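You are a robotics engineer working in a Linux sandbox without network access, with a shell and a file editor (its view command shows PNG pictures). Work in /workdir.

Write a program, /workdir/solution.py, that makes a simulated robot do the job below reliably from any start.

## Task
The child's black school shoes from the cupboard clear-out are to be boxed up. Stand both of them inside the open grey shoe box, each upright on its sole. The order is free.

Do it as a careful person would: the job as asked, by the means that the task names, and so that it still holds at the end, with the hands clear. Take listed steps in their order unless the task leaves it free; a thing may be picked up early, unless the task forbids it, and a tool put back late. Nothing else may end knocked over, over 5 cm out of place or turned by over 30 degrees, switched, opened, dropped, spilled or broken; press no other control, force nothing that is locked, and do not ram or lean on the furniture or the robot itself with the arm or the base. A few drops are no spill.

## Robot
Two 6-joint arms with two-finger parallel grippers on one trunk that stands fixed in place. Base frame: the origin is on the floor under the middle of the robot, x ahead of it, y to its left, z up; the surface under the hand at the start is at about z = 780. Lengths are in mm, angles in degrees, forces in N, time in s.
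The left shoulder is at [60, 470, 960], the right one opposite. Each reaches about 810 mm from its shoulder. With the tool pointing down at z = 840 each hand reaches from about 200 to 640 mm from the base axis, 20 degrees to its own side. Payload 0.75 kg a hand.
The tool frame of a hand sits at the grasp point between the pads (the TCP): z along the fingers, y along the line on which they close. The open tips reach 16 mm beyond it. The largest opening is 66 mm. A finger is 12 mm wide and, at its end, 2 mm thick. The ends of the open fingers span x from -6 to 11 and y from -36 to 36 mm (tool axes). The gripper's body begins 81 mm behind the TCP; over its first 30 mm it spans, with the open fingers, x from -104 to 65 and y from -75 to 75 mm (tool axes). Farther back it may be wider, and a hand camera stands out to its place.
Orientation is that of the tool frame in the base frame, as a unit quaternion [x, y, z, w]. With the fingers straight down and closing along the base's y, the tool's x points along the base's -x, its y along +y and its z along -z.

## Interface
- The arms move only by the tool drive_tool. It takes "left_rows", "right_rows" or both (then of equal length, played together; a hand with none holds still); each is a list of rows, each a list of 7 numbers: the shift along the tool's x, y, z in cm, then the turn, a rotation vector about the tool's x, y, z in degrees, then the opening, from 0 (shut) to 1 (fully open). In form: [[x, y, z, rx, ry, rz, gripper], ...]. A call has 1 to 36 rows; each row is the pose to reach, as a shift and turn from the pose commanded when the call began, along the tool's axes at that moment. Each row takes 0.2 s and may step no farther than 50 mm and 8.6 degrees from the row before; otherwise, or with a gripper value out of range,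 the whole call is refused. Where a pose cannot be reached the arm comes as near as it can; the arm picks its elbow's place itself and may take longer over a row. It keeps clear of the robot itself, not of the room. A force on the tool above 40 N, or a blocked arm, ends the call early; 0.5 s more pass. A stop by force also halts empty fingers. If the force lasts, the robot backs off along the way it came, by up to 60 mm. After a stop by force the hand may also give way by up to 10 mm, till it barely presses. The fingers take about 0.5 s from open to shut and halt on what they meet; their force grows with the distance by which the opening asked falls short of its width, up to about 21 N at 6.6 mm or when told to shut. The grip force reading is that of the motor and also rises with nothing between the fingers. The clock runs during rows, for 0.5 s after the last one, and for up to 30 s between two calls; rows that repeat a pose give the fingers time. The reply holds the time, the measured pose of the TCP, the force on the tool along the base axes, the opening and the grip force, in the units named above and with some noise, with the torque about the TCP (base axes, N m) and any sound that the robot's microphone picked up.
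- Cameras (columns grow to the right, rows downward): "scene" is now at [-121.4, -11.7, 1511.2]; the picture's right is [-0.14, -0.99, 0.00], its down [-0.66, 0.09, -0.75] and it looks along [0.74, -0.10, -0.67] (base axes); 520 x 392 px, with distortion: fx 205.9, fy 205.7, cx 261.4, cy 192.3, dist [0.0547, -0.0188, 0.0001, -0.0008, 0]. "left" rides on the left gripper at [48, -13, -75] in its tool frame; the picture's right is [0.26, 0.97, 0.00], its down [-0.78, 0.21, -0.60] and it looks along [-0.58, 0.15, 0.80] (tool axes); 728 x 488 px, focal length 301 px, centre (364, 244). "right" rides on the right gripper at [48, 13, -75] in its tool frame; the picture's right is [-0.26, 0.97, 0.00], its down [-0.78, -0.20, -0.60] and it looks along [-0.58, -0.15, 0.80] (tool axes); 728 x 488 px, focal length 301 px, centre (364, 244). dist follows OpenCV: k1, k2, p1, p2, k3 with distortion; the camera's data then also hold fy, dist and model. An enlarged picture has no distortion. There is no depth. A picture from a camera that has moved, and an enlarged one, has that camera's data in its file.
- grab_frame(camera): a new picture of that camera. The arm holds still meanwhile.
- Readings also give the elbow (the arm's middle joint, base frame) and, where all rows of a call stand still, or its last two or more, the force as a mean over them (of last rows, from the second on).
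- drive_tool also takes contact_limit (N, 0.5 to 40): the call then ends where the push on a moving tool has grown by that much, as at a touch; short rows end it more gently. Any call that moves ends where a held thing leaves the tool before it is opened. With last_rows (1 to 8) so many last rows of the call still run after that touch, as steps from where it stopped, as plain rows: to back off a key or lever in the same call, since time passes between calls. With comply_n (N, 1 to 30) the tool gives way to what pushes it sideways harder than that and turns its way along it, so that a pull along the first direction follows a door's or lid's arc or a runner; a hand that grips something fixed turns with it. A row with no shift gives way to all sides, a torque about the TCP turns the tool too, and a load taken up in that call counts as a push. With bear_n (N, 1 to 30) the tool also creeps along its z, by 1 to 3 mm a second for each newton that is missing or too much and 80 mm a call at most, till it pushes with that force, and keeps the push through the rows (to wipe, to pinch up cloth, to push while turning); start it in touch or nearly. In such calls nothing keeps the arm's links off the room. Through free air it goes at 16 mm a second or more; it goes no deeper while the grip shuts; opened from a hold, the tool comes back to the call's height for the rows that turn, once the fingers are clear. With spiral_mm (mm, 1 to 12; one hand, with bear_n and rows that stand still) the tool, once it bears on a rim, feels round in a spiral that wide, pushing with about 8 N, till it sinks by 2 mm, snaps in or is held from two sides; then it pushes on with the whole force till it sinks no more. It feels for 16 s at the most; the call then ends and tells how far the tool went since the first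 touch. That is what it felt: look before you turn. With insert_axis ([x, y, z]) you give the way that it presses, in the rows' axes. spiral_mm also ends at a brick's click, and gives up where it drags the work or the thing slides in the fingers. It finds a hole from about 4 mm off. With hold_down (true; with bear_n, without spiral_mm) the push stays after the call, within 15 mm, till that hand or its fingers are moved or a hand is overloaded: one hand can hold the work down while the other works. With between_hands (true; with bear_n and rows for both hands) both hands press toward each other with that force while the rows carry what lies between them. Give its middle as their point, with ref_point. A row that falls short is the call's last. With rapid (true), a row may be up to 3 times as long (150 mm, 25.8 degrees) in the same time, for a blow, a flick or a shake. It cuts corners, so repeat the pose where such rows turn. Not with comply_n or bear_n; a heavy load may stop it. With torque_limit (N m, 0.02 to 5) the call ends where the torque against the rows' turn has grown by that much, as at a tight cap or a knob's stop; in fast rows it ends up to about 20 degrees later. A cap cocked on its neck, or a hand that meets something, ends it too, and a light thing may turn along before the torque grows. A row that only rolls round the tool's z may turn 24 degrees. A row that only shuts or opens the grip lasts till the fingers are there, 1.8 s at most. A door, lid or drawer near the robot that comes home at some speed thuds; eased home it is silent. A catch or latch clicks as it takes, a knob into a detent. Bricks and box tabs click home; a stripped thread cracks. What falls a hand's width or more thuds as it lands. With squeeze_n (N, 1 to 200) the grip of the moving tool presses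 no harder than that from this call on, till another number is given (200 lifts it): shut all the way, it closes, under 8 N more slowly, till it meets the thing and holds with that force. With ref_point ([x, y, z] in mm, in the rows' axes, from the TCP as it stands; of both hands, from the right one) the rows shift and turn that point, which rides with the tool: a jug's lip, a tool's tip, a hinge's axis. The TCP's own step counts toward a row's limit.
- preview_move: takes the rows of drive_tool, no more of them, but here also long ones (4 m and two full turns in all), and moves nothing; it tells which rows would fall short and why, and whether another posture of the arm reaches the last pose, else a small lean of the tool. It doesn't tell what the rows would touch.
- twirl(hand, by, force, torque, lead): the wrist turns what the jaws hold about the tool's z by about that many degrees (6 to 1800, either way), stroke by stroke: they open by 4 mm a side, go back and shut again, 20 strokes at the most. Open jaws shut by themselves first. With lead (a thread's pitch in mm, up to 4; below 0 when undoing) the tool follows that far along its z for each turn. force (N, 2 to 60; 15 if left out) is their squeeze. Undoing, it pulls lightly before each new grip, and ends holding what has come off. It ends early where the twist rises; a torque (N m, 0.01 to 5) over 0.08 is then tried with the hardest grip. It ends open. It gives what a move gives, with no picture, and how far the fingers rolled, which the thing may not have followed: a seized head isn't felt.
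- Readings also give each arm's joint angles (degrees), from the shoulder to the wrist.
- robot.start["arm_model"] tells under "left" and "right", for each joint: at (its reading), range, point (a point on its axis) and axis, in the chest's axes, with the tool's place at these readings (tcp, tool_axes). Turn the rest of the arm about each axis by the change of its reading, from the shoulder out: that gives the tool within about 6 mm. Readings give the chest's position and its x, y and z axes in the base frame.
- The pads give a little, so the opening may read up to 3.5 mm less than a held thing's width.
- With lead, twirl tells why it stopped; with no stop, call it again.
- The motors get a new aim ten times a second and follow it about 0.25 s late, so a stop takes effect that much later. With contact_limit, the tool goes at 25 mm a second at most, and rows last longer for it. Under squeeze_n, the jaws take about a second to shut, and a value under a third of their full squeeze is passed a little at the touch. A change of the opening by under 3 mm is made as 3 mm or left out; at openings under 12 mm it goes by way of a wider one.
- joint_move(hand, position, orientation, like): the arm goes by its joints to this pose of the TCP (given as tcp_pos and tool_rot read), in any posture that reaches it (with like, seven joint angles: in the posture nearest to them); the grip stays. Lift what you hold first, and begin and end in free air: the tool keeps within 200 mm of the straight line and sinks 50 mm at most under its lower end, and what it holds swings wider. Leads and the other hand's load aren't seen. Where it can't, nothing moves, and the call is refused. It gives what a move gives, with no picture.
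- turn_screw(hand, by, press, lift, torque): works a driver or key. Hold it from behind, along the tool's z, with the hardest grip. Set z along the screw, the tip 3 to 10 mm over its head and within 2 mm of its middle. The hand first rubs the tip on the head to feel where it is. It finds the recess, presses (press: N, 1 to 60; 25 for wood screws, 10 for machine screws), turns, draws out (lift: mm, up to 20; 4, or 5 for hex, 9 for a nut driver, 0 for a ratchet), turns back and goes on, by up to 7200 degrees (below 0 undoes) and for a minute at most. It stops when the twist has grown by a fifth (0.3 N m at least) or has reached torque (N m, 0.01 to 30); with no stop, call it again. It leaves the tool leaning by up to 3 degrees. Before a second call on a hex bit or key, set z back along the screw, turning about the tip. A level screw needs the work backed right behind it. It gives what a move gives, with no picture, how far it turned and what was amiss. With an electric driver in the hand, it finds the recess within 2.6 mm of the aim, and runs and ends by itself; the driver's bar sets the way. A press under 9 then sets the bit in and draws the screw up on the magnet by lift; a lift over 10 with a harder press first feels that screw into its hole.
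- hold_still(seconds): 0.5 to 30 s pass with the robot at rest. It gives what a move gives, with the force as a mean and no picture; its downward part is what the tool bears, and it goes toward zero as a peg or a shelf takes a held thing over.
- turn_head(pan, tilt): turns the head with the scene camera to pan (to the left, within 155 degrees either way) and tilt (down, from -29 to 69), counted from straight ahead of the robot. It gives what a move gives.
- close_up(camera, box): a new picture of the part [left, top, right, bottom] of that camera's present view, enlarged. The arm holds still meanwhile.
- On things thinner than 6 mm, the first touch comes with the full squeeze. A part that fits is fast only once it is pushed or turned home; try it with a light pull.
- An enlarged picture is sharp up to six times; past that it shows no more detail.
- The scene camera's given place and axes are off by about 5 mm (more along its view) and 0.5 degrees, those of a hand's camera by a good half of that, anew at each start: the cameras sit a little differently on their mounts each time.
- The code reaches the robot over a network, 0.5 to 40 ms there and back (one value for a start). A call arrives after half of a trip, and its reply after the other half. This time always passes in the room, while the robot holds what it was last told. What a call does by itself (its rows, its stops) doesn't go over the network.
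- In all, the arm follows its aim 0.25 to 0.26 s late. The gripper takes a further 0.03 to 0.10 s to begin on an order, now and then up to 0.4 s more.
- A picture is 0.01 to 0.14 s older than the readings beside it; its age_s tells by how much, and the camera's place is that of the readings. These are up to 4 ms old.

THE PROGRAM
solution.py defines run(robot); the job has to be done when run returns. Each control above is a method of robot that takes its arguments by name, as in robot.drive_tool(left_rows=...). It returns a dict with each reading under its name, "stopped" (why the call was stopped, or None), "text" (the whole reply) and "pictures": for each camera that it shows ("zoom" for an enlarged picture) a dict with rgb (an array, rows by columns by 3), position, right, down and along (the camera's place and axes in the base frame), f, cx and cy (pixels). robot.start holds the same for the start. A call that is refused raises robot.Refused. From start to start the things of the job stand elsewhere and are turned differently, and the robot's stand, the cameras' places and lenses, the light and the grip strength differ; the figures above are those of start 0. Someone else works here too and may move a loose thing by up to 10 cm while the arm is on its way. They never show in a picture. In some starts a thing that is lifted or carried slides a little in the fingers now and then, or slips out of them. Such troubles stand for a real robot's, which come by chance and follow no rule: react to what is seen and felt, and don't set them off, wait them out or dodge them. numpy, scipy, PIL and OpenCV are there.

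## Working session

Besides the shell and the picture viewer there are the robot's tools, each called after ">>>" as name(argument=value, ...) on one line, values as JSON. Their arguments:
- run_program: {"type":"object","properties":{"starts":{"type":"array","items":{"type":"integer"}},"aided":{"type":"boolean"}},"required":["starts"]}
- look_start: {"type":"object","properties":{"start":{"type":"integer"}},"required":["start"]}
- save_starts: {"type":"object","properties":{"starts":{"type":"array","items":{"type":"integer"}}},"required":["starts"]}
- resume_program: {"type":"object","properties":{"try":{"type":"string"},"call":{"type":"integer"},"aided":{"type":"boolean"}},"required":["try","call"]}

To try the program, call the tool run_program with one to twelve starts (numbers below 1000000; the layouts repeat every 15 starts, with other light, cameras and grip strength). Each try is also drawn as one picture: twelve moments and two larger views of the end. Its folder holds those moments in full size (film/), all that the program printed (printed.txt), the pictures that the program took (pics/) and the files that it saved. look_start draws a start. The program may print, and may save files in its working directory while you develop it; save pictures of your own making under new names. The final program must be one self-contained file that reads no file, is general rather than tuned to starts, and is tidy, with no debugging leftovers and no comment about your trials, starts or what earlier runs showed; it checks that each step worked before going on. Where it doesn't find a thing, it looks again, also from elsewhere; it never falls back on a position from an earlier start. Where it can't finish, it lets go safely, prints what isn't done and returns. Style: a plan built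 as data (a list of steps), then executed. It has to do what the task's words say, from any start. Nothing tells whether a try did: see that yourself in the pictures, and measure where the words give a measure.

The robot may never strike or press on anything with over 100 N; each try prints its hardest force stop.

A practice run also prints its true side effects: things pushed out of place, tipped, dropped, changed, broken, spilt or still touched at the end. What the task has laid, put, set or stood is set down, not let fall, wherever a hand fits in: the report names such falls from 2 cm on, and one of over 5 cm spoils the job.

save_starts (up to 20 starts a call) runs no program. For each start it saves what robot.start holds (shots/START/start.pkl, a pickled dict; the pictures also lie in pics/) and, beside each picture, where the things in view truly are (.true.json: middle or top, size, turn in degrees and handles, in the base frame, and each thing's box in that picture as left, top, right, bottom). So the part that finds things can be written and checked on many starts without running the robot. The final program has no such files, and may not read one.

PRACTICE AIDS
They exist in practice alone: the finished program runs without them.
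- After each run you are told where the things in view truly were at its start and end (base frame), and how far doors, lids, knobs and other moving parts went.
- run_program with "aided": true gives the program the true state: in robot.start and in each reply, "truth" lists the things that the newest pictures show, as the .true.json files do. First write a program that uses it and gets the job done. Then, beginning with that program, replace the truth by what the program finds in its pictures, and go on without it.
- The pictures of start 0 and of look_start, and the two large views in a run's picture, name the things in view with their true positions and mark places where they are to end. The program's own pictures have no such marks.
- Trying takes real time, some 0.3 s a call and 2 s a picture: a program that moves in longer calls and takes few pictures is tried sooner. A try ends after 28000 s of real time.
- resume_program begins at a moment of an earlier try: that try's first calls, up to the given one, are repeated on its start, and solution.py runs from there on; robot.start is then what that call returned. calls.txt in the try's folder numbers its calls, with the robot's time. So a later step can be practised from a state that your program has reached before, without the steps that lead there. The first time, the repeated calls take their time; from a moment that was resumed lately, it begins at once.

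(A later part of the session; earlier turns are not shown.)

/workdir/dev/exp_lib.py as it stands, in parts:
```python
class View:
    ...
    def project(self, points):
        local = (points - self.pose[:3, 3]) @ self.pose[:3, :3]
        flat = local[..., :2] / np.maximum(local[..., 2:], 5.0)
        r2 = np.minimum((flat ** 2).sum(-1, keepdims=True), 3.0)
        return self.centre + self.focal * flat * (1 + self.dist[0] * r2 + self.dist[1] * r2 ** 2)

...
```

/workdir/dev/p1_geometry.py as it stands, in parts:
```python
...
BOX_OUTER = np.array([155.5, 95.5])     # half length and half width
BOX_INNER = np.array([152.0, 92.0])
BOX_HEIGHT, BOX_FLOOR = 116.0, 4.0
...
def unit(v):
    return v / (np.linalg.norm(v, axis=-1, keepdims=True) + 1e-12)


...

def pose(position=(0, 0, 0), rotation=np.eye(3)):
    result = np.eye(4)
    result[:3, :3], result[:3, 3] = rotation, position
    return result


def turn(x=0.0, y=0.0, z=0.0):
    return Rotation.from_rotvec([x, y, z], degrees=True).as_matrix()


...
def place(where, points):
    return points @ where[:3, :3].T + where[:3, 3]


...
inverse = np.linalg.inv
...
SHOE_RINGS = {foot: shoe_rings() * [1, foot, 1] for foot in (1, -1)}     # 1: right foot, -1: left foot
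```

```bash
cd /workdir/runs; for s in 8 14; do grep -v "truth\|^open\|^down\|^cal\|^pre\|^ left\|^ right" 006_start$s/out.txt | cut -c1-150 | sed 's/None//g' ; done | head -112;  grep "^set" 006_start8/out.txt | head -1
```

```text
===== left -45 medial 0 50
shut left err [-0.3 -0.4 -0.3] [-0.1  0.2  0.3] F [10.2 -2.5 10.8] w 3.7 32.8  
   t [483. 313. 815.] -1.0 0 [780. 850.]
   t [480. 315. 926.] -2.0 2 [889. 964.]
   t [485. 312. 849.] -1.0 1 [813. 884.]
   tool lift 890.6 [-2.4  0.7 -0.2] back 813.6 [ 0.3 -0.4  0.2]
set left err [-1.8 -1.5  8.1] [-0.4  0.5  0. ] F [ 1.3 -1.1 -2.4] w 3.7 33.2 stopped in row 13 (left hand): the force on the tool changed by as much a
now [-1.1 -6.9] -2.0 0
===== left -45 lateral 180 50
shut left err [-0.   1.2 -1.4] [ 0.2 -0.2 -0.4] F [11.8 -2.1 13.2] w 3.1 33.0  
   t [480. 313. 815.] 1.0 1 [780. 851.]
   t [476. 314. 934.] 2.0 1 [898. 971.]
   t [481. 312. 857.] 2.0 2 [820. 894.]
   tool lift 898.5 [-1.9  0.8  0. ] back 819.9 [ 0.4 -0.1  0. ]
set left err [-0.1 -0.4  6.7] [0.1 0.2 0. ] F [-6.4  1.8 -1.5] w 3.1 33.1 stopped in row 16 (left hand): the force on the tool changed by as much as w
now [1.1 0.9] 2.0 0
===== left -45 medial 180 50
shut left err [-0.2  2.7 -2.4] [-0.1 -0.1  0.4] F [-2.2  1.8  2.9] w 3.7 33.2  
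   t [475. 312. 815.] -1.0 0 [780. 850.]
   t [471. 312. 929.] -3.0 3 [891. 968.]
   t [477. 311. 854.] -3.0 0 [819. 890.]
   tool lift 891.1 [-2.4  0.9 -0. ] back 817.1 [ 0.  -0.   0.1]
set left err [-0.3  0.9  5.6] [-0.2 -0.2 -0. ] F [-4.1  0.8 -1.1] w 3.4 33.1 stopped in row 16 (left hand): the force on the tool changed by as much a
now [ 0.6 -9.2] -3.0 0
===== left -45 lateral 0 50
shut left err [ 0.8 -1.  -2. ] [-0.1  0.1 -0.7] F [ 5.6 -2.4  6. ] w 3.1 32.6  
   t [480. 311. 815.] 0.0 0 [780. 850.]
   t [477. 314. 934.] 2.0 1 [897. 971.]
   t [482. 312. 853.] 2.0 1 [817. 890.]
   tool lift 897.4 [-1.8  0.6  0.1] back 815.8 [ 0.6 -0.2  0.1]
set left err [1.2 0.1 5.8] [ 0.1 -0.2 -0. ] F [ 7.3 -2.6  1.3] w 3.1 33.0 stopped in row 15 (left hand): the force on the tool changed by as much as w
now [-2.3  7.3] 2.0 0
===== right -55 medial 0 50
shut right err [ 0.2  0.3 -0.1] [ 0.   0.2 -1. ] F [ 8.2  1.4 12.7] w 3.7 32.6  
   t [ 465. -417.  815.] 0.0 1 [780. 851.]
   t [ 467. -416.  926.] 3.0 1 [891. 962.]
   t [ 473. -415.  848.] 2.0 2 [809. 887.]
   tool lift 891.2 [-1.9 -1.  -0.1] back 813.7 [ 0.4  0.7 -0.3]
set right err [2.1 1.3 7.8] [ 0.5 -0.6 -0. ] F [-3.  -0.2 -0.7] w 3.7 32.6 stopped in row 15 (right hand): the force on the tool changed by as much as
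now [-3.1  5.2] 2.0 0
===== right -55 lateral 180 50
shut right err [-0.6 -0.3 -1.6] [0.1 0.1 0.5] F [6.7 0.6 8.6] w 3.1 33.1  
   t [ 470. -415.  815.] -1.0 0 [780. 850.]
   t [ 467. -414.  930.] -2.0 2 [893. 968.]
   t [ 471. -413.  852.] -2.0 1 [815. 888.]
   tool lift 892.0 [-2.1 -1.3 -0.3] back 816.6 [ 0.4  0.4 -0.2]
set right err [-0.5 -0.7 10.7] [-0.2  0.2 -0.2] F [ 2.4 -0.5 -4.3] w 3.1 33.5 stopped in row 12 (right hand): the force on the tool changed by as much
now [-1.2 -2.5] -3.0 0
===== right -55 medial 180 50
shut right err [ 1.9  1.8 -0.3] [ 0.2 -0.2 -0.1] F [14.2  4.3 10.6] w 3.7 32.7  
   t [ 475. -415.  815.] 2.0 1 [780. 851.]
   t [ 472. -416.  935.] 4.0 1 [898. 971.]
   t [ 475. -416.  855.] 3.0 2 [818. 892.]
   tool lift 898.2 [-1.6 -1.4  0.4] back 819.8 [0.2 0.2 0.4]
set right err [2.3 0.9 7.6] [ 0.2 -0.7 -0.2] F [-3.7 -1.2  1.9] w 3.7 32.9 stopped in row 16 (right hand): the force on the tool changed by as much as
now [-1.1  8.2] 3.0 0
===== right -55 lateral 0 50
shut right err [ 0.7 -0.9 -2.8] [-0.3  0.   0.1] F [-3.6 -1.2  2.9] w 3.1 33.7  
   t [ 473. -414.  815.] -1.0 0 [780. 850.]
   t [ 471. -412.  932.] -1.0 3 [894. 969.]
   t [ 474. -412.  855.] -2.0 1 [818. 892.]
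   tool lift 891.9 [-2.2 -1.2  0.2] back 818.3 [0.3 0.3 0.3]
set right err [1.8 0.4 5.1] [ 0.1 -0.7 -0.6] F [7.5 1.9 3.1] w 3.1 32.6 stopped in row 16 (right hand): the force on the tool changed by as much as wa
now [-3.8 -4.5] -3.0 0
===== left -45 medial 0 50
shut left err [0.9 1.4 1.6] [-0.  -0.1  1.2] F [-4.7  5.5  8.3] w 3.5 33.2  
   t [328. 243. 815.] -2.0 1 [780. 851.]
   t [342. 256. 874.] -3.0 45 [771. 976.]
   t [331. 236. 822.] -1.0 7 [774. 869.]
   tool lift 897.8 [-1.5 -0.6  0.1] back 818.7 [1.3 0.2 0.4]
set left err [ 6.3 -0.3 36. ] [-0.9 -1.2  0.4] F [ 2.5 -3.2  0.2] w 3.9 33.1 stopped in row 6 (left hand): the force on the tool changed by as much as
now [ 4.9 -1.1] -2.0 0
===== left -45 lateral 180 50
shut left err [ 0.   2.2 -3.1] [ 0.2  0.1 -0.1] F [0.  2.1 5.3] w 2.7 33.4  
   t [331. 231. 815.] -1.0 1 [780. 851.]
   t [362. 281. 815.] 0.0 0 [780. 850.]
   t [362. 280. 815.] 0.0 0 [780. 850.]
   tool lift 900.0 [-1.7 -0.5  0.4] back 819.8 [ 0.9  0.1 -0.2]
set left err [ 2.9 -1.  47.9] [-0.4 -0.3 -0.3] F [-8.9  6.  -0.8] w 0.0 25.7 stopped in row 2 (left hand): the force on the tool changed by as much as
now [-56.   -4.4] -0.0 0
===== left -45 medial 180 50
shut left err [ 0.4 -1.4 -0.7] [-0.1 -0.2  0.2] F [ 1.4 -0.5  5.5] w 3.5 33.4  
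   t [360. 283. 815.] -2.0 0 [780. 850.]
   t [367. 298. 883.] -3.0 35 [792. 974.]
   t [360. 284. 823.] -2.0 8 [774. 872.]
   tool lift 891.4 [-2.4 -0.7  0.3] back 814.3 [0.2 0.4 0.2]
set left err [ 2.9  1.  30.2] [ 0.1 -0.7  0.2] F [-2.3  2.  -0.5] w 4.3 33.1 stopped in row 7 (left hand): the force on the tool changed by as much as
now [-0.9 -6.3] -2.0 0
===== left -45 lateral 0 50
shut left err [ 0.9 -0.6 -3.2] [ 0.1 -0.1 -1.1] F [12.9 -3.8  6.7] w 3.1 32.5  
   t [362. 281. 815.] -1.0 0 [780. 850.]
   t [356. 289. 815.] -1.0 0 [780. 850.]
   t [356. 289. 815.] -1.0 0 [780. 850.]
   tool lift 863.1 [-1.6 -0.5 -0. ] back 815.1 [ 0.5 -0.  -0.2]
set left err [ 4.1 -2.7 15.1] [-0.3 -0.8 -0.1] F [-0.3  0.4 -2.6] w 0.0 25.3 stopped in row 12 (left hand): the force on the tool changed by as much a
now [-10.6  -9.2] 14.0 0
===== right -55 medial 0 50
shut right err [ 1.6  0.2 -1.4] [ 0.1 -0.2 -0.7] F [9.6 0.3 9. ] w 3.5 32.6  
   t [ 354. -424.  815.] 0.0 0 [780. 850.]
   t [ 346. -424.  937.] 3.0 2 [899. 975.]
   t [ 353. -426.  848.] 3.0 0 [813. 884.]
   tool lift 899.4 [2.  0.4 0.1] back 812.3 [-0.1 -0.1 -0. ]
set right err [0.9 1.7 6.4] [ 0.  -0.3 -0. ] F [ 2.4 -1.5  0.5] w 3.1 33.0 stopped in row 14 (right hand): the force on the tool changed by as much as
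now [-0.9  4. ] 3.0 0
===== right -55 lateral 180 50
shut right err [-0.5  0.7 -0.2] [ 0.4 -0.2  0.4] F [-8.6  2.2 10.7] w 3.1 33.0  
   t [ 351. -424.  815.] -2.0 0 [780. 850.]
   t [ 348. -427.  938.] -3.0 2 [900. 976.]
   t [ 353. -425.  849.] -2.0 3 [808. 889.]
   tool lift 904.0 [2.  0.4 0.1] back 816.8 [-0.1 -0.2 -0.2]
set right err [ 0.3 -1.3  7.7] [ 0.1 -0.2 -0.2] F [-4.8 -1.5 -1. ] w 3.1 32.5 stopped in row 14 (right hand): the force on the tool changed by as much
now [-3.3 -2.5] -2.0 0
set left err [-1.8 -1.5  8.1] [-0.4  0.5  0. ] F [ 1.3 -1.1 -2.4] w 3.7 33.2 stopped in row 13 (left hand): the force on the tool changed by as much as was asked; the commanded pose now lies on the row's line, as far along as the tool got None
```

```bash
cd /workdir/runs/006_start14; python3 - <<'EOF'
import pickle,cv2,numpy as np
L=pickle.load(open('log.pkl','rb'))
ims=[];zs=[]
for i,(n,tag,kw,r) in enumerate(L):
    if n=='drive_tool' and 'left_rows' in kw and tag in('down','shut','lift','back'):
        print(i,tag,r['t'],r['left_tcp_pos'],r['left_wrist_force'],r['left_torque'],r['left_grip_width'],r['left_finger_force'],r['stopped'],[l for l in r['text'].split('\n') if not l.startswith(('left_','right_','t:','chest','head','left joints'))])
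    if n=='grab_frame' and tag=='lift' and kw['camera']=='left': ims.append(cv2.resize(r['pictures']['left']['rgb'][:,:,::-1],(400,268)))
    if n=='close_up': zs.append(cv2.resize(r['pictures']['zoom']['rgb'][:,:,::-1],(400,300)))
cv2.imwrite('/workdir/dev/a.png',(255*(np.vstack([np.hstack(ims[:4]),np.hstack(zs[:4]),np.hstack(zs[4:])])/255)**.6).astype(np.uint8))
EOF
```

```text
14 down 13.8 [371.4, 251.3, 815.2] [3.7, -0.4, 5.9] [0.28, 0.31, -0.06] 33.1 0.0 None []
16 shut 15.2 [371.2, 251.2, 814.8] [-4.7, 5.5, 8.3] [-0.16, 0.06, 0.23] 3.5 33.2 None []
19 lift 17.0 [367.4, 251.3, 931.0] [1.6, -0.2, -12.3] [-0.38, -0.72, 0.12] 8.2 4.7 None []
23 back 18.7 [376.8, 249.6, 851.9] [4.8, 0.3, 7.6] [0.1, 0.24, 0.03] 4.3 33.1 None []
38 down 32.7 [334.9, 279.6, 815.2] [2.1, -1.6, 6.0] [0.19, 0.33, -0.1] 33.1 0.1 None []
40 shut 34.1 [334.2, 280.5, 814.2] [0.0, 2.1, 5.3] [0.11, -0.26, -0.18] 2.7 33.4 None []
43 lift 36.6 [331.1, 279.2, 937.3] [3.1, -1.9, 1.7] [0.26, 0.25, -0.04] 0.0 25.7 stopped in row 6 (left hand): the held thing left the tool; the commanded pose is now the measured one ['stopped in row 6 (left hand): the held thing left the tool; the commanded pose is now the measured one']
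47 back 38.0 [339.0, 276.1, 857.1] [1.2, -1.3, 16.0] [0.31, 0.27, -0.1] 0.0 25.3 None []
61 down 46.7 [412.4, 300.2, 826.8] [3.1, -1.9, 7.2] [0.21, 0.33, -0.08] 33.1 0.1 None []
63 shut 48.1 [412.4, 299.3, 826.4] [1.4, -0.5, 5.5] [-0.03, 0.1, 0.04] 3.5 33.4 None []
66 lift 49.9 [409.3, 301.0, 938.5] [0.9, -0.1, -11.3] [-0.27, -0.32, 0.0] 4.3 33.6 None []
70 back 51.6 [412.2, 300.7, 861.4] [3.7, 0.5, 7.6] [0.04, 0.33, -0.05] 4.3 32.5 None []
85 down 66.4 [370.3, 329.2, 825.4] [3.0, -0.4, 6.6] [0.2, 0.35, -0.08] 33.1 0.0 None []
87 shut 67.8 [368.8, 330.7, 823.6] [12.9, -3.8, 6.7] [0.13, 0.45, -0.23] 3.1 32.5 None []
90 lift 69.9 [364.1, 332.1, 909.9] [2.2, 0.3, 1.3] [-0.01, 0.22, -0.02] 0.0 25.0 stopped in row 5 (left hand): the held thing left the tool; the commanded pose is now the measured one ['stopped in row 5 (left hand): the held thing left the tool; the commanded pose is now the measured one']
94 back 71.2 [369.1, 329.0, 861.9] [1.3, -1.1, 6.5] [0.18, 0.29, -0.01] 0.0 25.2 None []
```

View /workdir/dev/a.png

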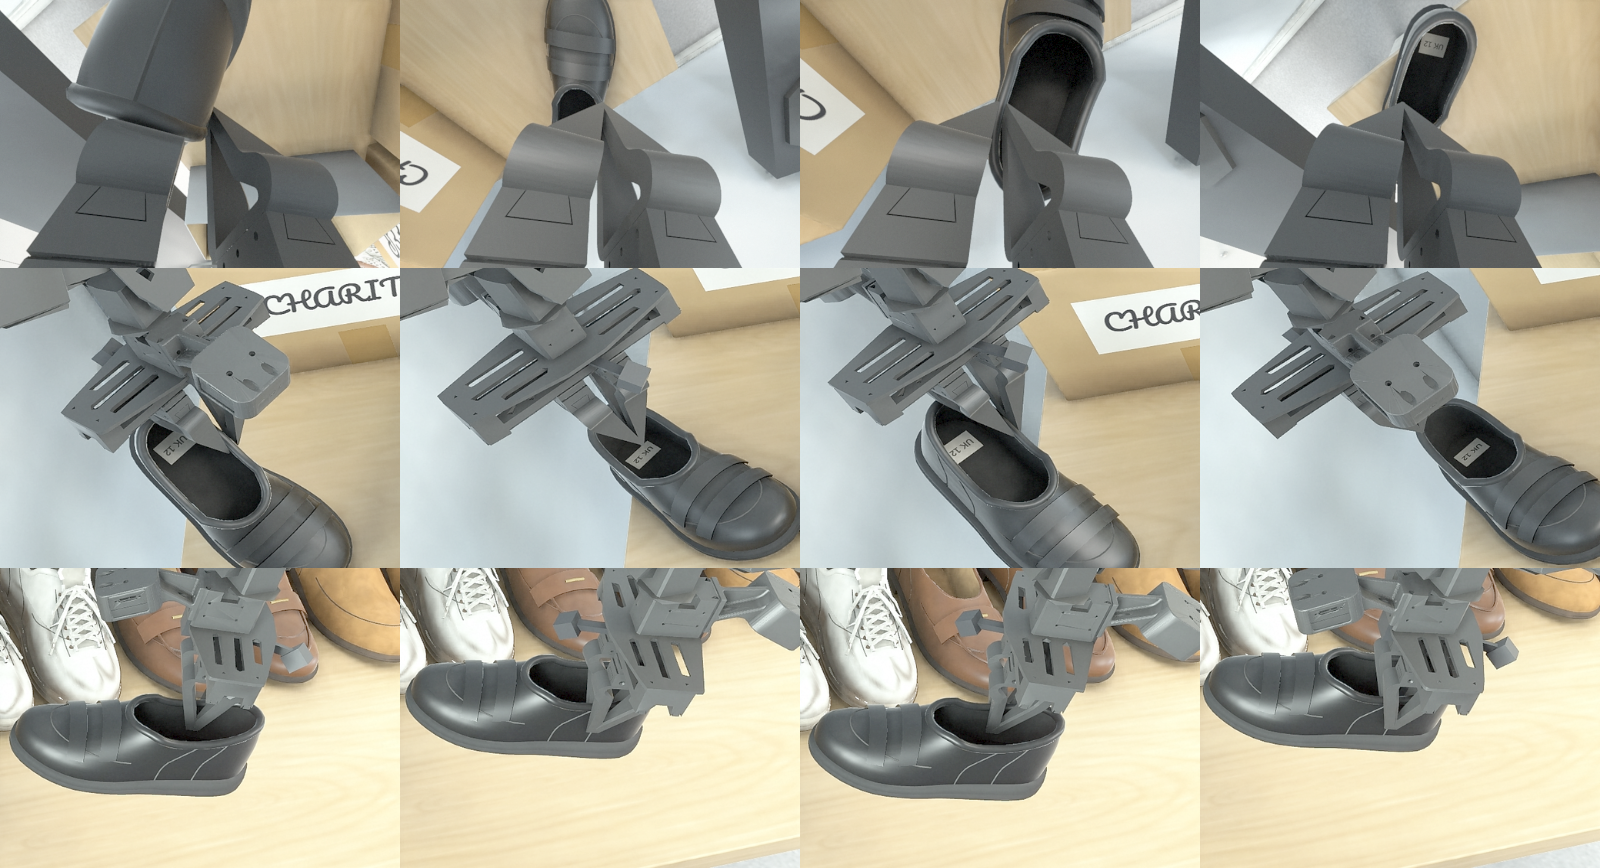

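```bash
cd /workdir; cat dev/p1_geometry.py dev/exp_lib.py > dev/explib.py; cat > dev/t.py <<'EOF'
import sys,pickle; sys.path.insert(0,'dev')
from explib import *
def items(path):
    L=pickle.load(open(path,'rb'))
    for n,tag,kw,r in L:
        if 'left_tcp_pos' in r: last=r
        if n=='grab_frame' and kw['camera']!='scene' and tag:
            h=kw['camera']; yield tag,r['pictures'][h],pose(last[h+'_tcp_pos'],Rotation.from_quat(last[h+'_tool_rot']).as_matrix()),last[h+'_grip_width']
its=list(items('runs/004_start13/log.pkl'))[:3]
b=list(items('runs/006_start14/log.pkl')); its+=[[x for x in b if x[0]=='lift'][1],[x for x in b if x[0]=='look'][0]]
b=list(items('runs/006_start8/log.pkl')); its+=[[x for x in b if x[0]=='lift'][1]]
SEC=[(16,-6,6,0,2.5),(-36,-13,23,0,22),(-50,-15,32,2,29),(-62,-15,33,2,28)]
ims=[]
for tag,pic,T,w in its:
    v=View(pic); im=(255*(v.rgb[:,:,::-1]/255.)**.6).astype(np.uint8).copy()
    for sg in (1,-1):
        S=np.array([[[x,sg*(w/2+y),z] for x,y in ((a,c),(a,d),(b,d),(b,c))] for z,a,b,c,d in SEC])
        uv=np.clip(v.project(place(T,S)),-3000,3000).astype(np.int32)
        cv2.polylines(im,list(uv),True,(0,255,0)); cv2.polylines(im,list(np.ascontiguousarray(uv.transpose(1,0,2))),False,(0,255,255))
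    ims.append(im[80:])
cv2.imwrite('dev/a.png',np.vstack([np.hstack(ims[i:i+2]) for i in (0,2,4)]))
EOF
python3 dev/t.py
```

```text
(no output)
```

View /workdir/dev/a.png

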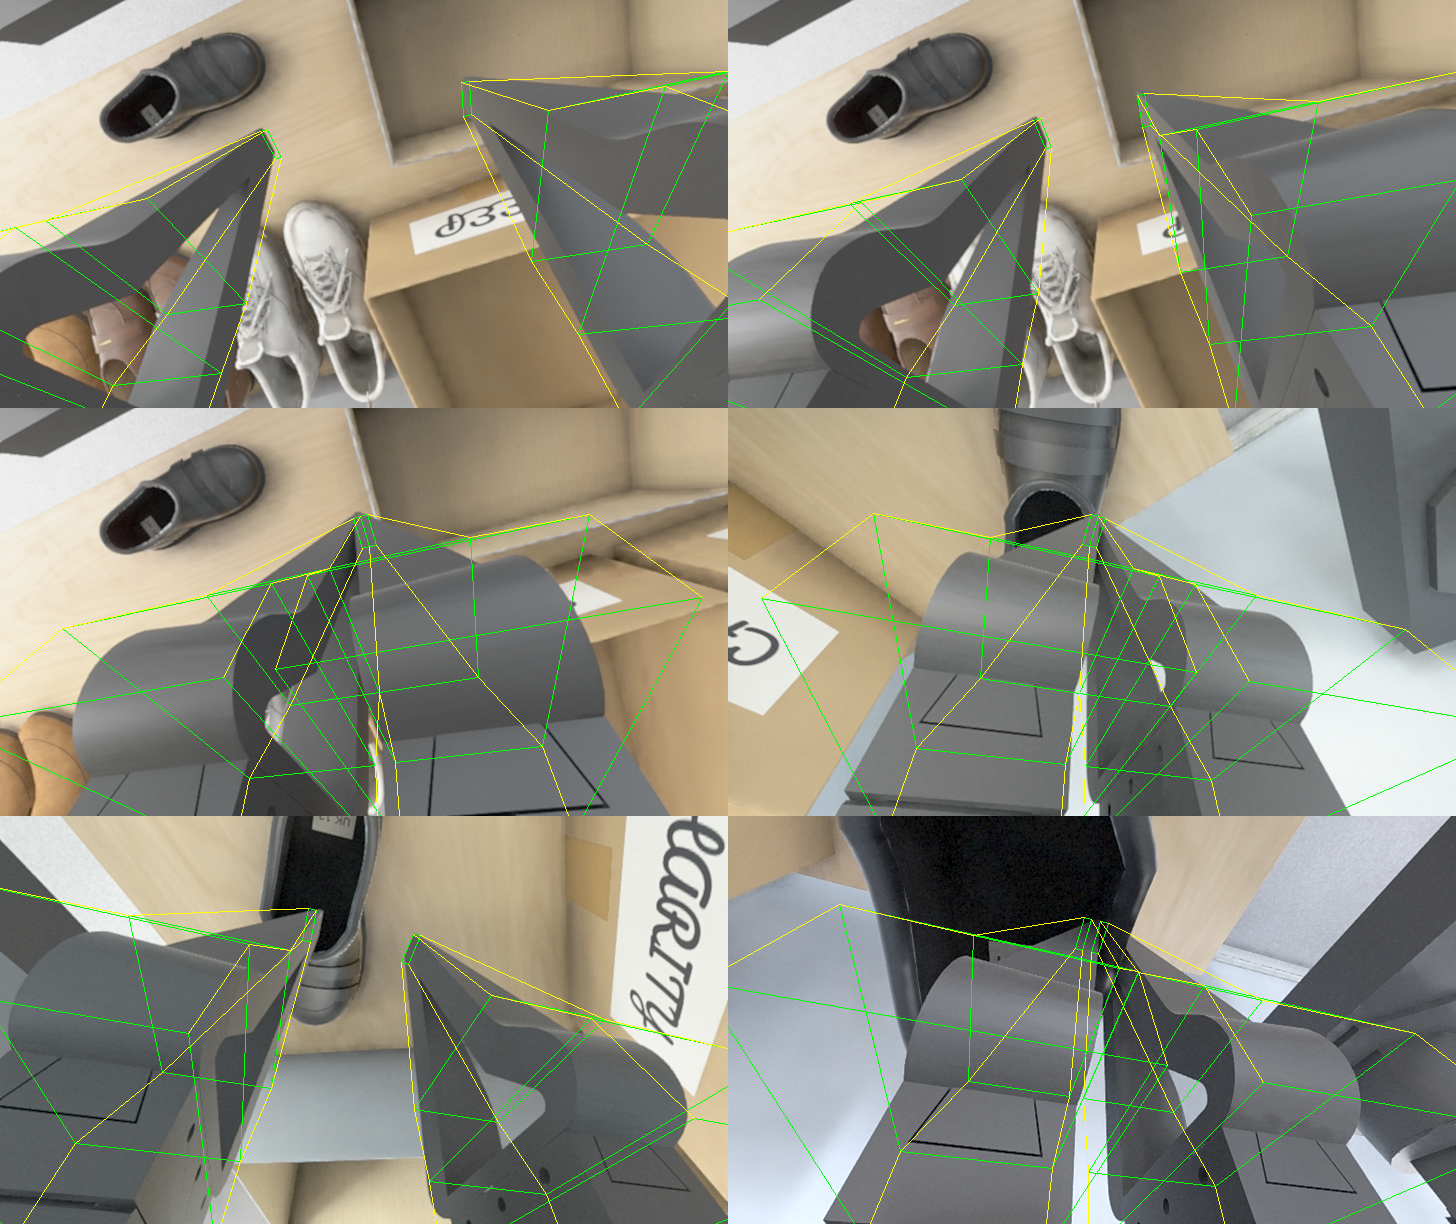

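```bash
cd /workdir; cat > dev/p2_vision.py <<'EOF'

# ---------------------------------------------------------------- the gripper

# Sections of a finger in tool axes: z, least x, greatest x, thickness behind the pad.
FINGER_SECTIONS = [(16, -6, 6, 2.5), (-36, -13, 22, 21), (-50, -15, 30, 27), (-81, -15, 30, 27)]
# Rail, camera, bracket and wrist as x, y and z ranges in tool axes.
HAND_BLOCKS = [((-24, 24), (-77, 77), (-111, -81)), ((24, 65), (-25, 25), (-95, -68)),
               ((-104, -24), (-28, 28), (-150, -81)), ((-35, 35), (-35, 35), (-240, -111))]


def finger_parts(opening):
    """Both fingers as convex pieces of eight corners each."""
    return np.array([[(x, side * (opening / 2 + y), z) for z, low, high, thick in pair
                      for x in (low, high) for y in (0, thick)]
                     for side in (1, -1) for pair in zip(FINGER_SECTIONS, FINGER_SECTIONS[1:])], float)


def hand_parts(opening):
    return np.concatenate([finger_parts(opening), [list(product(*block)) for block in HAND_BLOCKS]])


# ---------------------------------------------------------------- fitting shapes to pictures

FIXED = (0, 0, 0, 0, 0, 0)
WIDE_FIT = (22, 18, 14, 10, 7, 5, 3.5, 2.5)      # how far each round looks for an edge
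NARROW_FIT = (8, 6, 4.5, 3.5, 2.5)


class Frame:
    """A pose being estimated: the belief so far, and how far off that may be along and about its own axes."""

    def __init__(self, belief, spread=FIXED, parent=None):
        self.belief, self.parent = belief, parent
        self.spread = np.array(spread, float)
        self.change = np.zeros(6)

    @property
    def pose(self):
        own = self.belief @ pose(self.change[:3], turn(*self.change[3:]))
        return self.parent.pose @ own if self.parent else own

    def loose_chain(self):
        return ([self] if self.spread.any() else []) + (self.parent.loose_chain() if self.parent else [])


class View:
    """A picture whose camera rides on a frame."""

    def __init__(self, picture, carrier, carrier_as_read):
        axes = np.c_[picture["right"], picture["down"], picture["along"]]
        self.frame = Frame(inverse(carrier_as_read) @ pose(picture["position"], axes), parent=carrier)
        self.focal = np.array([picture["f"], picture.get("fy", picture["f"])])
        self.centre = np.array([picture["cx"], picture["cy"]])
        self.bend = picture.get("dist", (0, 0))
        self.size = np.array(picture["rgb"].shape[1::-1])
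        colours = cv2.GaussianBlur(picture["rgb"].astype(np.float32), (0, 0), 0.7) + 8
        self.red = np.log(colours[..., 0])
        self.grey = np.log(colours.mean(2))
        self.blue = np.log(colours[..., 2]) - self.red
        self.free = np.ones_like(self.red)

    def local(self, points):
        camera = self.frame.pose
        return (points - camera[:3, 3]) @ camera[:3, :3]

    def project(self, points):
        local = self.local(points)
        flat = local[..., :2] / np.maximum(local[..., 2:], 3.0)
        r2 = np.minimum((flat ** 2).sum(-1, keepdims=True), 3.0)
        return self.centre + self.focal * flat * (1 + self.bend[0] * r2 + self.bend[1] * r2 ** 2)

    def cover(self, parts, margin):
        """Masks out convex pieces, given by their corners, and so many pixels round them."""
        for part in parts:
            hull = cv2.convexHull(np.clip(self.project(part), -9000, 9000).astype(np.int32))
            cv2.fillConvexPoly(self.free, hull, 0)
            cv2.polylines(self.free, [hull], True, 0, int(2 * margin))

    def sample(self, channel, pixels):
        return cv2.remap(channel, pixels.astype(np.float32), None, cv2.INTER_LINEAR, borderMode=cv2.BORDER_REPLICATE)

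    def shows(self, pixels):
        inside = ((pixels > 2) & (pixels < self.size - 3)).all(-1)
        return inside & (self.sample(self.free, np.atleast_3d(pixels.T).T).reshape(inside.shape) > 0.99)


# Points of a shape's edges, with the direction in the picture in which the channel should rise, and by how much.
Edges = namedtuple("Edges", "points normals channel step")


def outline(pixels):
    """Which points of a projected grid of rings lie on its outline, and the outward directions there."""
    low = pixels.min((0, 1))
    zoom = 300 / max(np.ptp(pixels, axis=(0, 1)).max(), 1)
    grid = (pixels - low) * zoom + 3
    lines = np.round(grid * 16).astype(np.int32)
    canvas = np.zeros((308, 308), np.uint8)
    cv2.polylines(canvas, list(lines), True, 1, shift=4)
    cv2.polylines(canvas, list(np.ascontiguousarray(lines.swapaxes(0, 1))), False, 1, shift=4)
    border = max(cv2.findContours(canvas, cv2.RETR_EXTERNAL, cv2.CHAIN_APPROX_NONE)[0], key=len)[:, 0].astype(float)
    along = unit(gaussian_filter1d(border, 4, axis=0, order=1, mode="wrap"))[::4]
    outward = along[:, ::-1] * [-1, 1]
    grid, border = grid.reshape(-1, 2), border[::4]
    near = cKDTree(grid, balanced_tree=False, compact_nodes=False).query(border, 8)[1]
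    offset = grid[near] - border[:, None]
    merit = (offset * outward[:, None]).sum(2) - 0.15 * abs((offset * along[:, None]).sum(2))
    chosen, first = np.unique(near[np.arange(len(border)), merit.argmax(1)], return_index=True)
    return chosen, outward[first]


class ShoeShape:
    def __init__(self, frame, foot):
        self.frame, self.foot = frame, foot

    def edges(self, view):
        """The dark outline, and the collar's inner edge round the darker opening."""
        where = self.frame.pose
        rings = place(where, SHOE_RINGS[self.foot])
        pixels = np.clip(view.project(rings), -150, view.size + 150)
        chosen, outward = outline(pixels)
        found = [Edges(rings.reshape(-1, 3)[chosen], outward, view.red, 0.5)]
        if unit(view.frame.pose[:3, 3] - rings[-1].mean(0)) @ where[:3, 2] > 0.35:
            crest = pixels[-3]
            outward = unit(np.roll(crest, -1, 0) - np.roll(crest, 1, 0))[:, ::-1] * [-1, 1]
            outward *= np.sign(((crest - crest.mean(0)) * outward).sum())
            innermost = (pixels[-5:] * outward).sum(2).argmin(0) - 5
            found.append(Edges(rings[innermost, np.arange(len(crest))], outward, view.grey, 0.5))
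        return found

    def hides(self, view, points):
        surface = place(self.frame.pose, SHOE_RINGS[self.foot][::2, ::3].reshape(-1, 3))
        near, far = view.local(surface), view.local(points)
        apart, nearest = cKDTree(unit(near)).query(unit(far))
        depth = np.linalg.norm(near[nearest], axis=1)
        return (apart * depth < 9) & (depth < np.linalg.norm(far, axis=1) + 15)


def rectangle(half, z=0.0):
    return np.array([(half[0] * x, half[1] * y, z) for x, y in ((1, 1), (-1, 1), (-1, -1), (1, -1))])


class BoxShape:
    def __init__(self, frame):
        self.frame = frame

    def edges(self, view):
        """The rim's inner edge (brown to grey) and the outline (grey to brown)."""
        where = self.frame.pose
        eye = view.frame.pose[:3, 3]
        local_eye = place(inverse(where), eye)
        top, bottom = rectangle(BOX_OUTER, BOX_HEIGHT), rectangle(BOX_OUTER)
        inner = rectangle(BOX_INNER, BOX_HEIGHT)
        faces = [(local_eye - top[i]) @ (bottom[i] + bottom[i - 1]) > 0 for i in range(4)]
        lines = [(inner[i - 1], inner[i], 1) for i in range(4)]
        for i in range(4):
            ring = bottom if faces[i] else top
            lines.append((ring[i - 1], ring[i], -1))
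            if faces[i] != faces[(i + 1) % 4]:
                lines.append((top[i], bottom[i], -1))
        points, normals = [], []
        for start, end, sense in lines:
            line = place(where, np.linspace(start, end, int(np.linalg.norm(end - start) / 6))[1:-1])
            middle = place(where, np.array([0, 0, BOX_HEIGHT if sense > 0 else BOX_HEIGHT / 2]))
            across = np.cross(line[0] - eye, line[-1] - eye)
            across *= sense * np.sign(across @ (eye - middle))
            points.append(line)
            normals.append(np.tile(unit(across @ view.frame.pose[:3, :2]), (len(line), 1)))
        return [Edges(np.concatenate(points), np.concatenate(normals), view.blue, 0.16)]

    def hides(self, view, points):
        to_box = inverse(self.frame.pose)
        points, eye = place(to_box, points), place(to_box, view.frame.pose[:3, 3])
        hidden = np.zeros(len(points), bool)
        for axis, side in product((0, 1), (1, -1)):
            share = (side * (BOX_INNER[axis] + 2) - points[:, axis]) / (eye[axis] - points[:, axis] + 1e-9)
            hit = points + share[:, None] * (eye - points)
            hidden |= ((share > 0) & (share < 1) & (hit[:, 2] < BOX_HEIGHT + 4)
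                       & (abs(hit[:, 1 - axis]) < BOX_OUTER[1 - axis] + 4))
        return hidden


# Where edges were found: the shape's points, the directions in space along which they were sought,
# how far along these the edges lie, and how distinct they are (0 to 1).
Matches = namedtuple("Matches", "points directions offsets strengths")


def match_edges(view, shape, others, reach):
    blur = max(0.8, reach / 8)
    steps = np.linspace(-1, 1, 81) * (reach + 2.5 * blur)
    width = blur / (steps[1] - steps[0])
    found = [(np.zeros((0, 3)), np.zeros((0, 3)), np.zeros(0), np.zeros(0))]
    for points, normals, channel, step in shape.edges(view):
        pixels, local = view.project(points), view.local(points)
        keep = view.shows(pixels) & (local[:, 2] > 20)
        for other in others:
            keep &= ~other.hides(view, points)
        if not keep.any():
            continue
        points, normals, pixels, local = points[keep], normals[keep], pixels[keep], local[keep]
        probes = pixels[:, None] + steps[:, None] * (normals * view.focal / local[:, 2:])[:, None]
        rise = 2.5 * width * gaussian_filter1d(view.sample(channel, probes), width, order=1) / step
        rise *= view.shows(probes) & (abs(steps) <= reach)
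        peak = np.clip((np.tanh(rise / 2) * (1 - 0.3 * (steps / reach) ** 2)).argmax(1), 1, len(steps) - 2)
        slant = -(normals * local[:, :2]).sum(1) / local[:, 2]
        directions = np.c_[normals, slant] @ view.frame.pose[:3, :3].T
        strengths = np.clip(1.25 * rise[np.arange(len(peak)), peak] - 0.25, 0, 1)
        found.append((points, directions, steps[peak], strengths))
    return Matches(*map(np.concatenate, zip(*found)))


def fit(views, shapes, reaches, others=()):
    """Moves all loose frames of the views and shapes till the shapes' edges lie on those in the pictures."""
    loose = list(dict.fromkeys(frame for item in [*views, *shapes] for frame in item.frame.loose_chain()))
    firmness = np.concatenate([np.maximum(frame.spread, 1e-3) ** -2.0 for frame in loose])
    for reach in reaches:
        slopes, offsets, strengths = [], [], []
        for view, shape in product(views, shapes):
            found = match_edges(view, shape, [s for s in [*shapes, *others] if s is not shape], reach)
            columns = []
            for frame in loose:
                sign = (frame in shape.frame.loose_chain()) - (frame in view.frame.loose_chain())
                where = frame.pose
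                moment = np.radians(np.cross(found.points - where[:3, 3], found.directions))
                columns += [sign * found.directions @ where[:3, :3], sign * moment @ where[:3, :3]]
            slopes.append(np.hstack(columns))
            offsets.append(found.offsets)
            strengths.append(found.strengths)
        slopes, offsets, strengths = np.vstack(slopes), np.concatenate(offsets), np.concatenate(strengths)
        so_far = np.concatenate([frame.change for frame in loose])
        change = np.zeros_like(so_far)
        for tolerance in reach * np.array([0.6, 0.4, 0.3, 0.2, 0.15]):
            weights = strengths / (1 + ((offsets - slopes @ change) / tolerance) ** 2) / (0.6 * reach) ** 2
            change = np.linalg.solve((slopes.T * weights) @ slopes + np.diag(firmness),
                                     (slopes.T * weights) @ offsets - firmness * so_far)
        for frame, part in zip(loose, change.reshape(-1, 6)):
            frame.change = frame.change + part


def agreement(views, shape, others=()):
    """The share of the shape's visible edges that the pictures bear out; low if hardly any are visible."""
    found = [match_edges(view, shape, others, 3.0) for view in views]
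    support = sum((f.strengths * np.exp(-0.5 * (f.offsets / 1.2) ** 2)).sum() for f in found)
    return support / max(sum(len(f.offsets) for f in found), 35)

EOF
cat dev/p1_geometry.py dev/p2_vision.py > dev/lib.py
cat > dev/t.py <<'EOF'
import sys,pickle; sys.path.insert(0,'dev')
from lib import *
ims=[]
for s in range(1,13):
    L=pickle.load(open(f'runs/003_start{s}/log.pkl','rb'))
    pic=[r for n,t,k,r in L if n=='grab_frame'][0]['pictures']['scene']
    v=View(pic,Frame(np.eye(4)),np.eye(4))
    X,Y=np.meshgrid(np.arange(750,100,-4.),np.arange(600,-800,-4.),indexing='ij'); uv=v.project(np.stack([X,Y,0*X+780],-1))
    b=v.sample(v.blue,uv); g=v.sample(np.log(cv2.GaussianBlur(pic['rgb'][...,1].astype(np.float32),(0,0),.7)+8)-v.red,uv); r=v.sample(v.red,uv)
    reg=(X>280)&(X<480)&(Y<-200)&(Y>-700); b0=np.median(b[reg]); g0=np.median(g[reg]); r0=np.median(r[reg])
    im=v.sample(pic['rgb'],uv)[:,:,::-1]
    ims.append(np.hstack([im,cv2.applyColorMap(np.clip(128+(b-b0)*400,0,255).astype(np.uint8),cv2.COLORMAP_JET)]))
    print(s,round(b0,2),round(r0,2))
cv2.imwrite('dev/a.png',np.vstack([np.hstack(ims[i:i+2]) for i in range(0,12,2)]))
EOF
python3 dev/t.py
```

```text
1 -0.51 5.32
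2 -0.38 4.91
3 -0.51 4.99
4 -0.26 4.76
5 -0.4 4.86
6 -0.41 5.01
7 -0.45 5.11
8 -0.49 5.27
9 -0.37 5.08
10 -0.42 4.97
11 -0.32 4.95
12 -0.43 5.13
```

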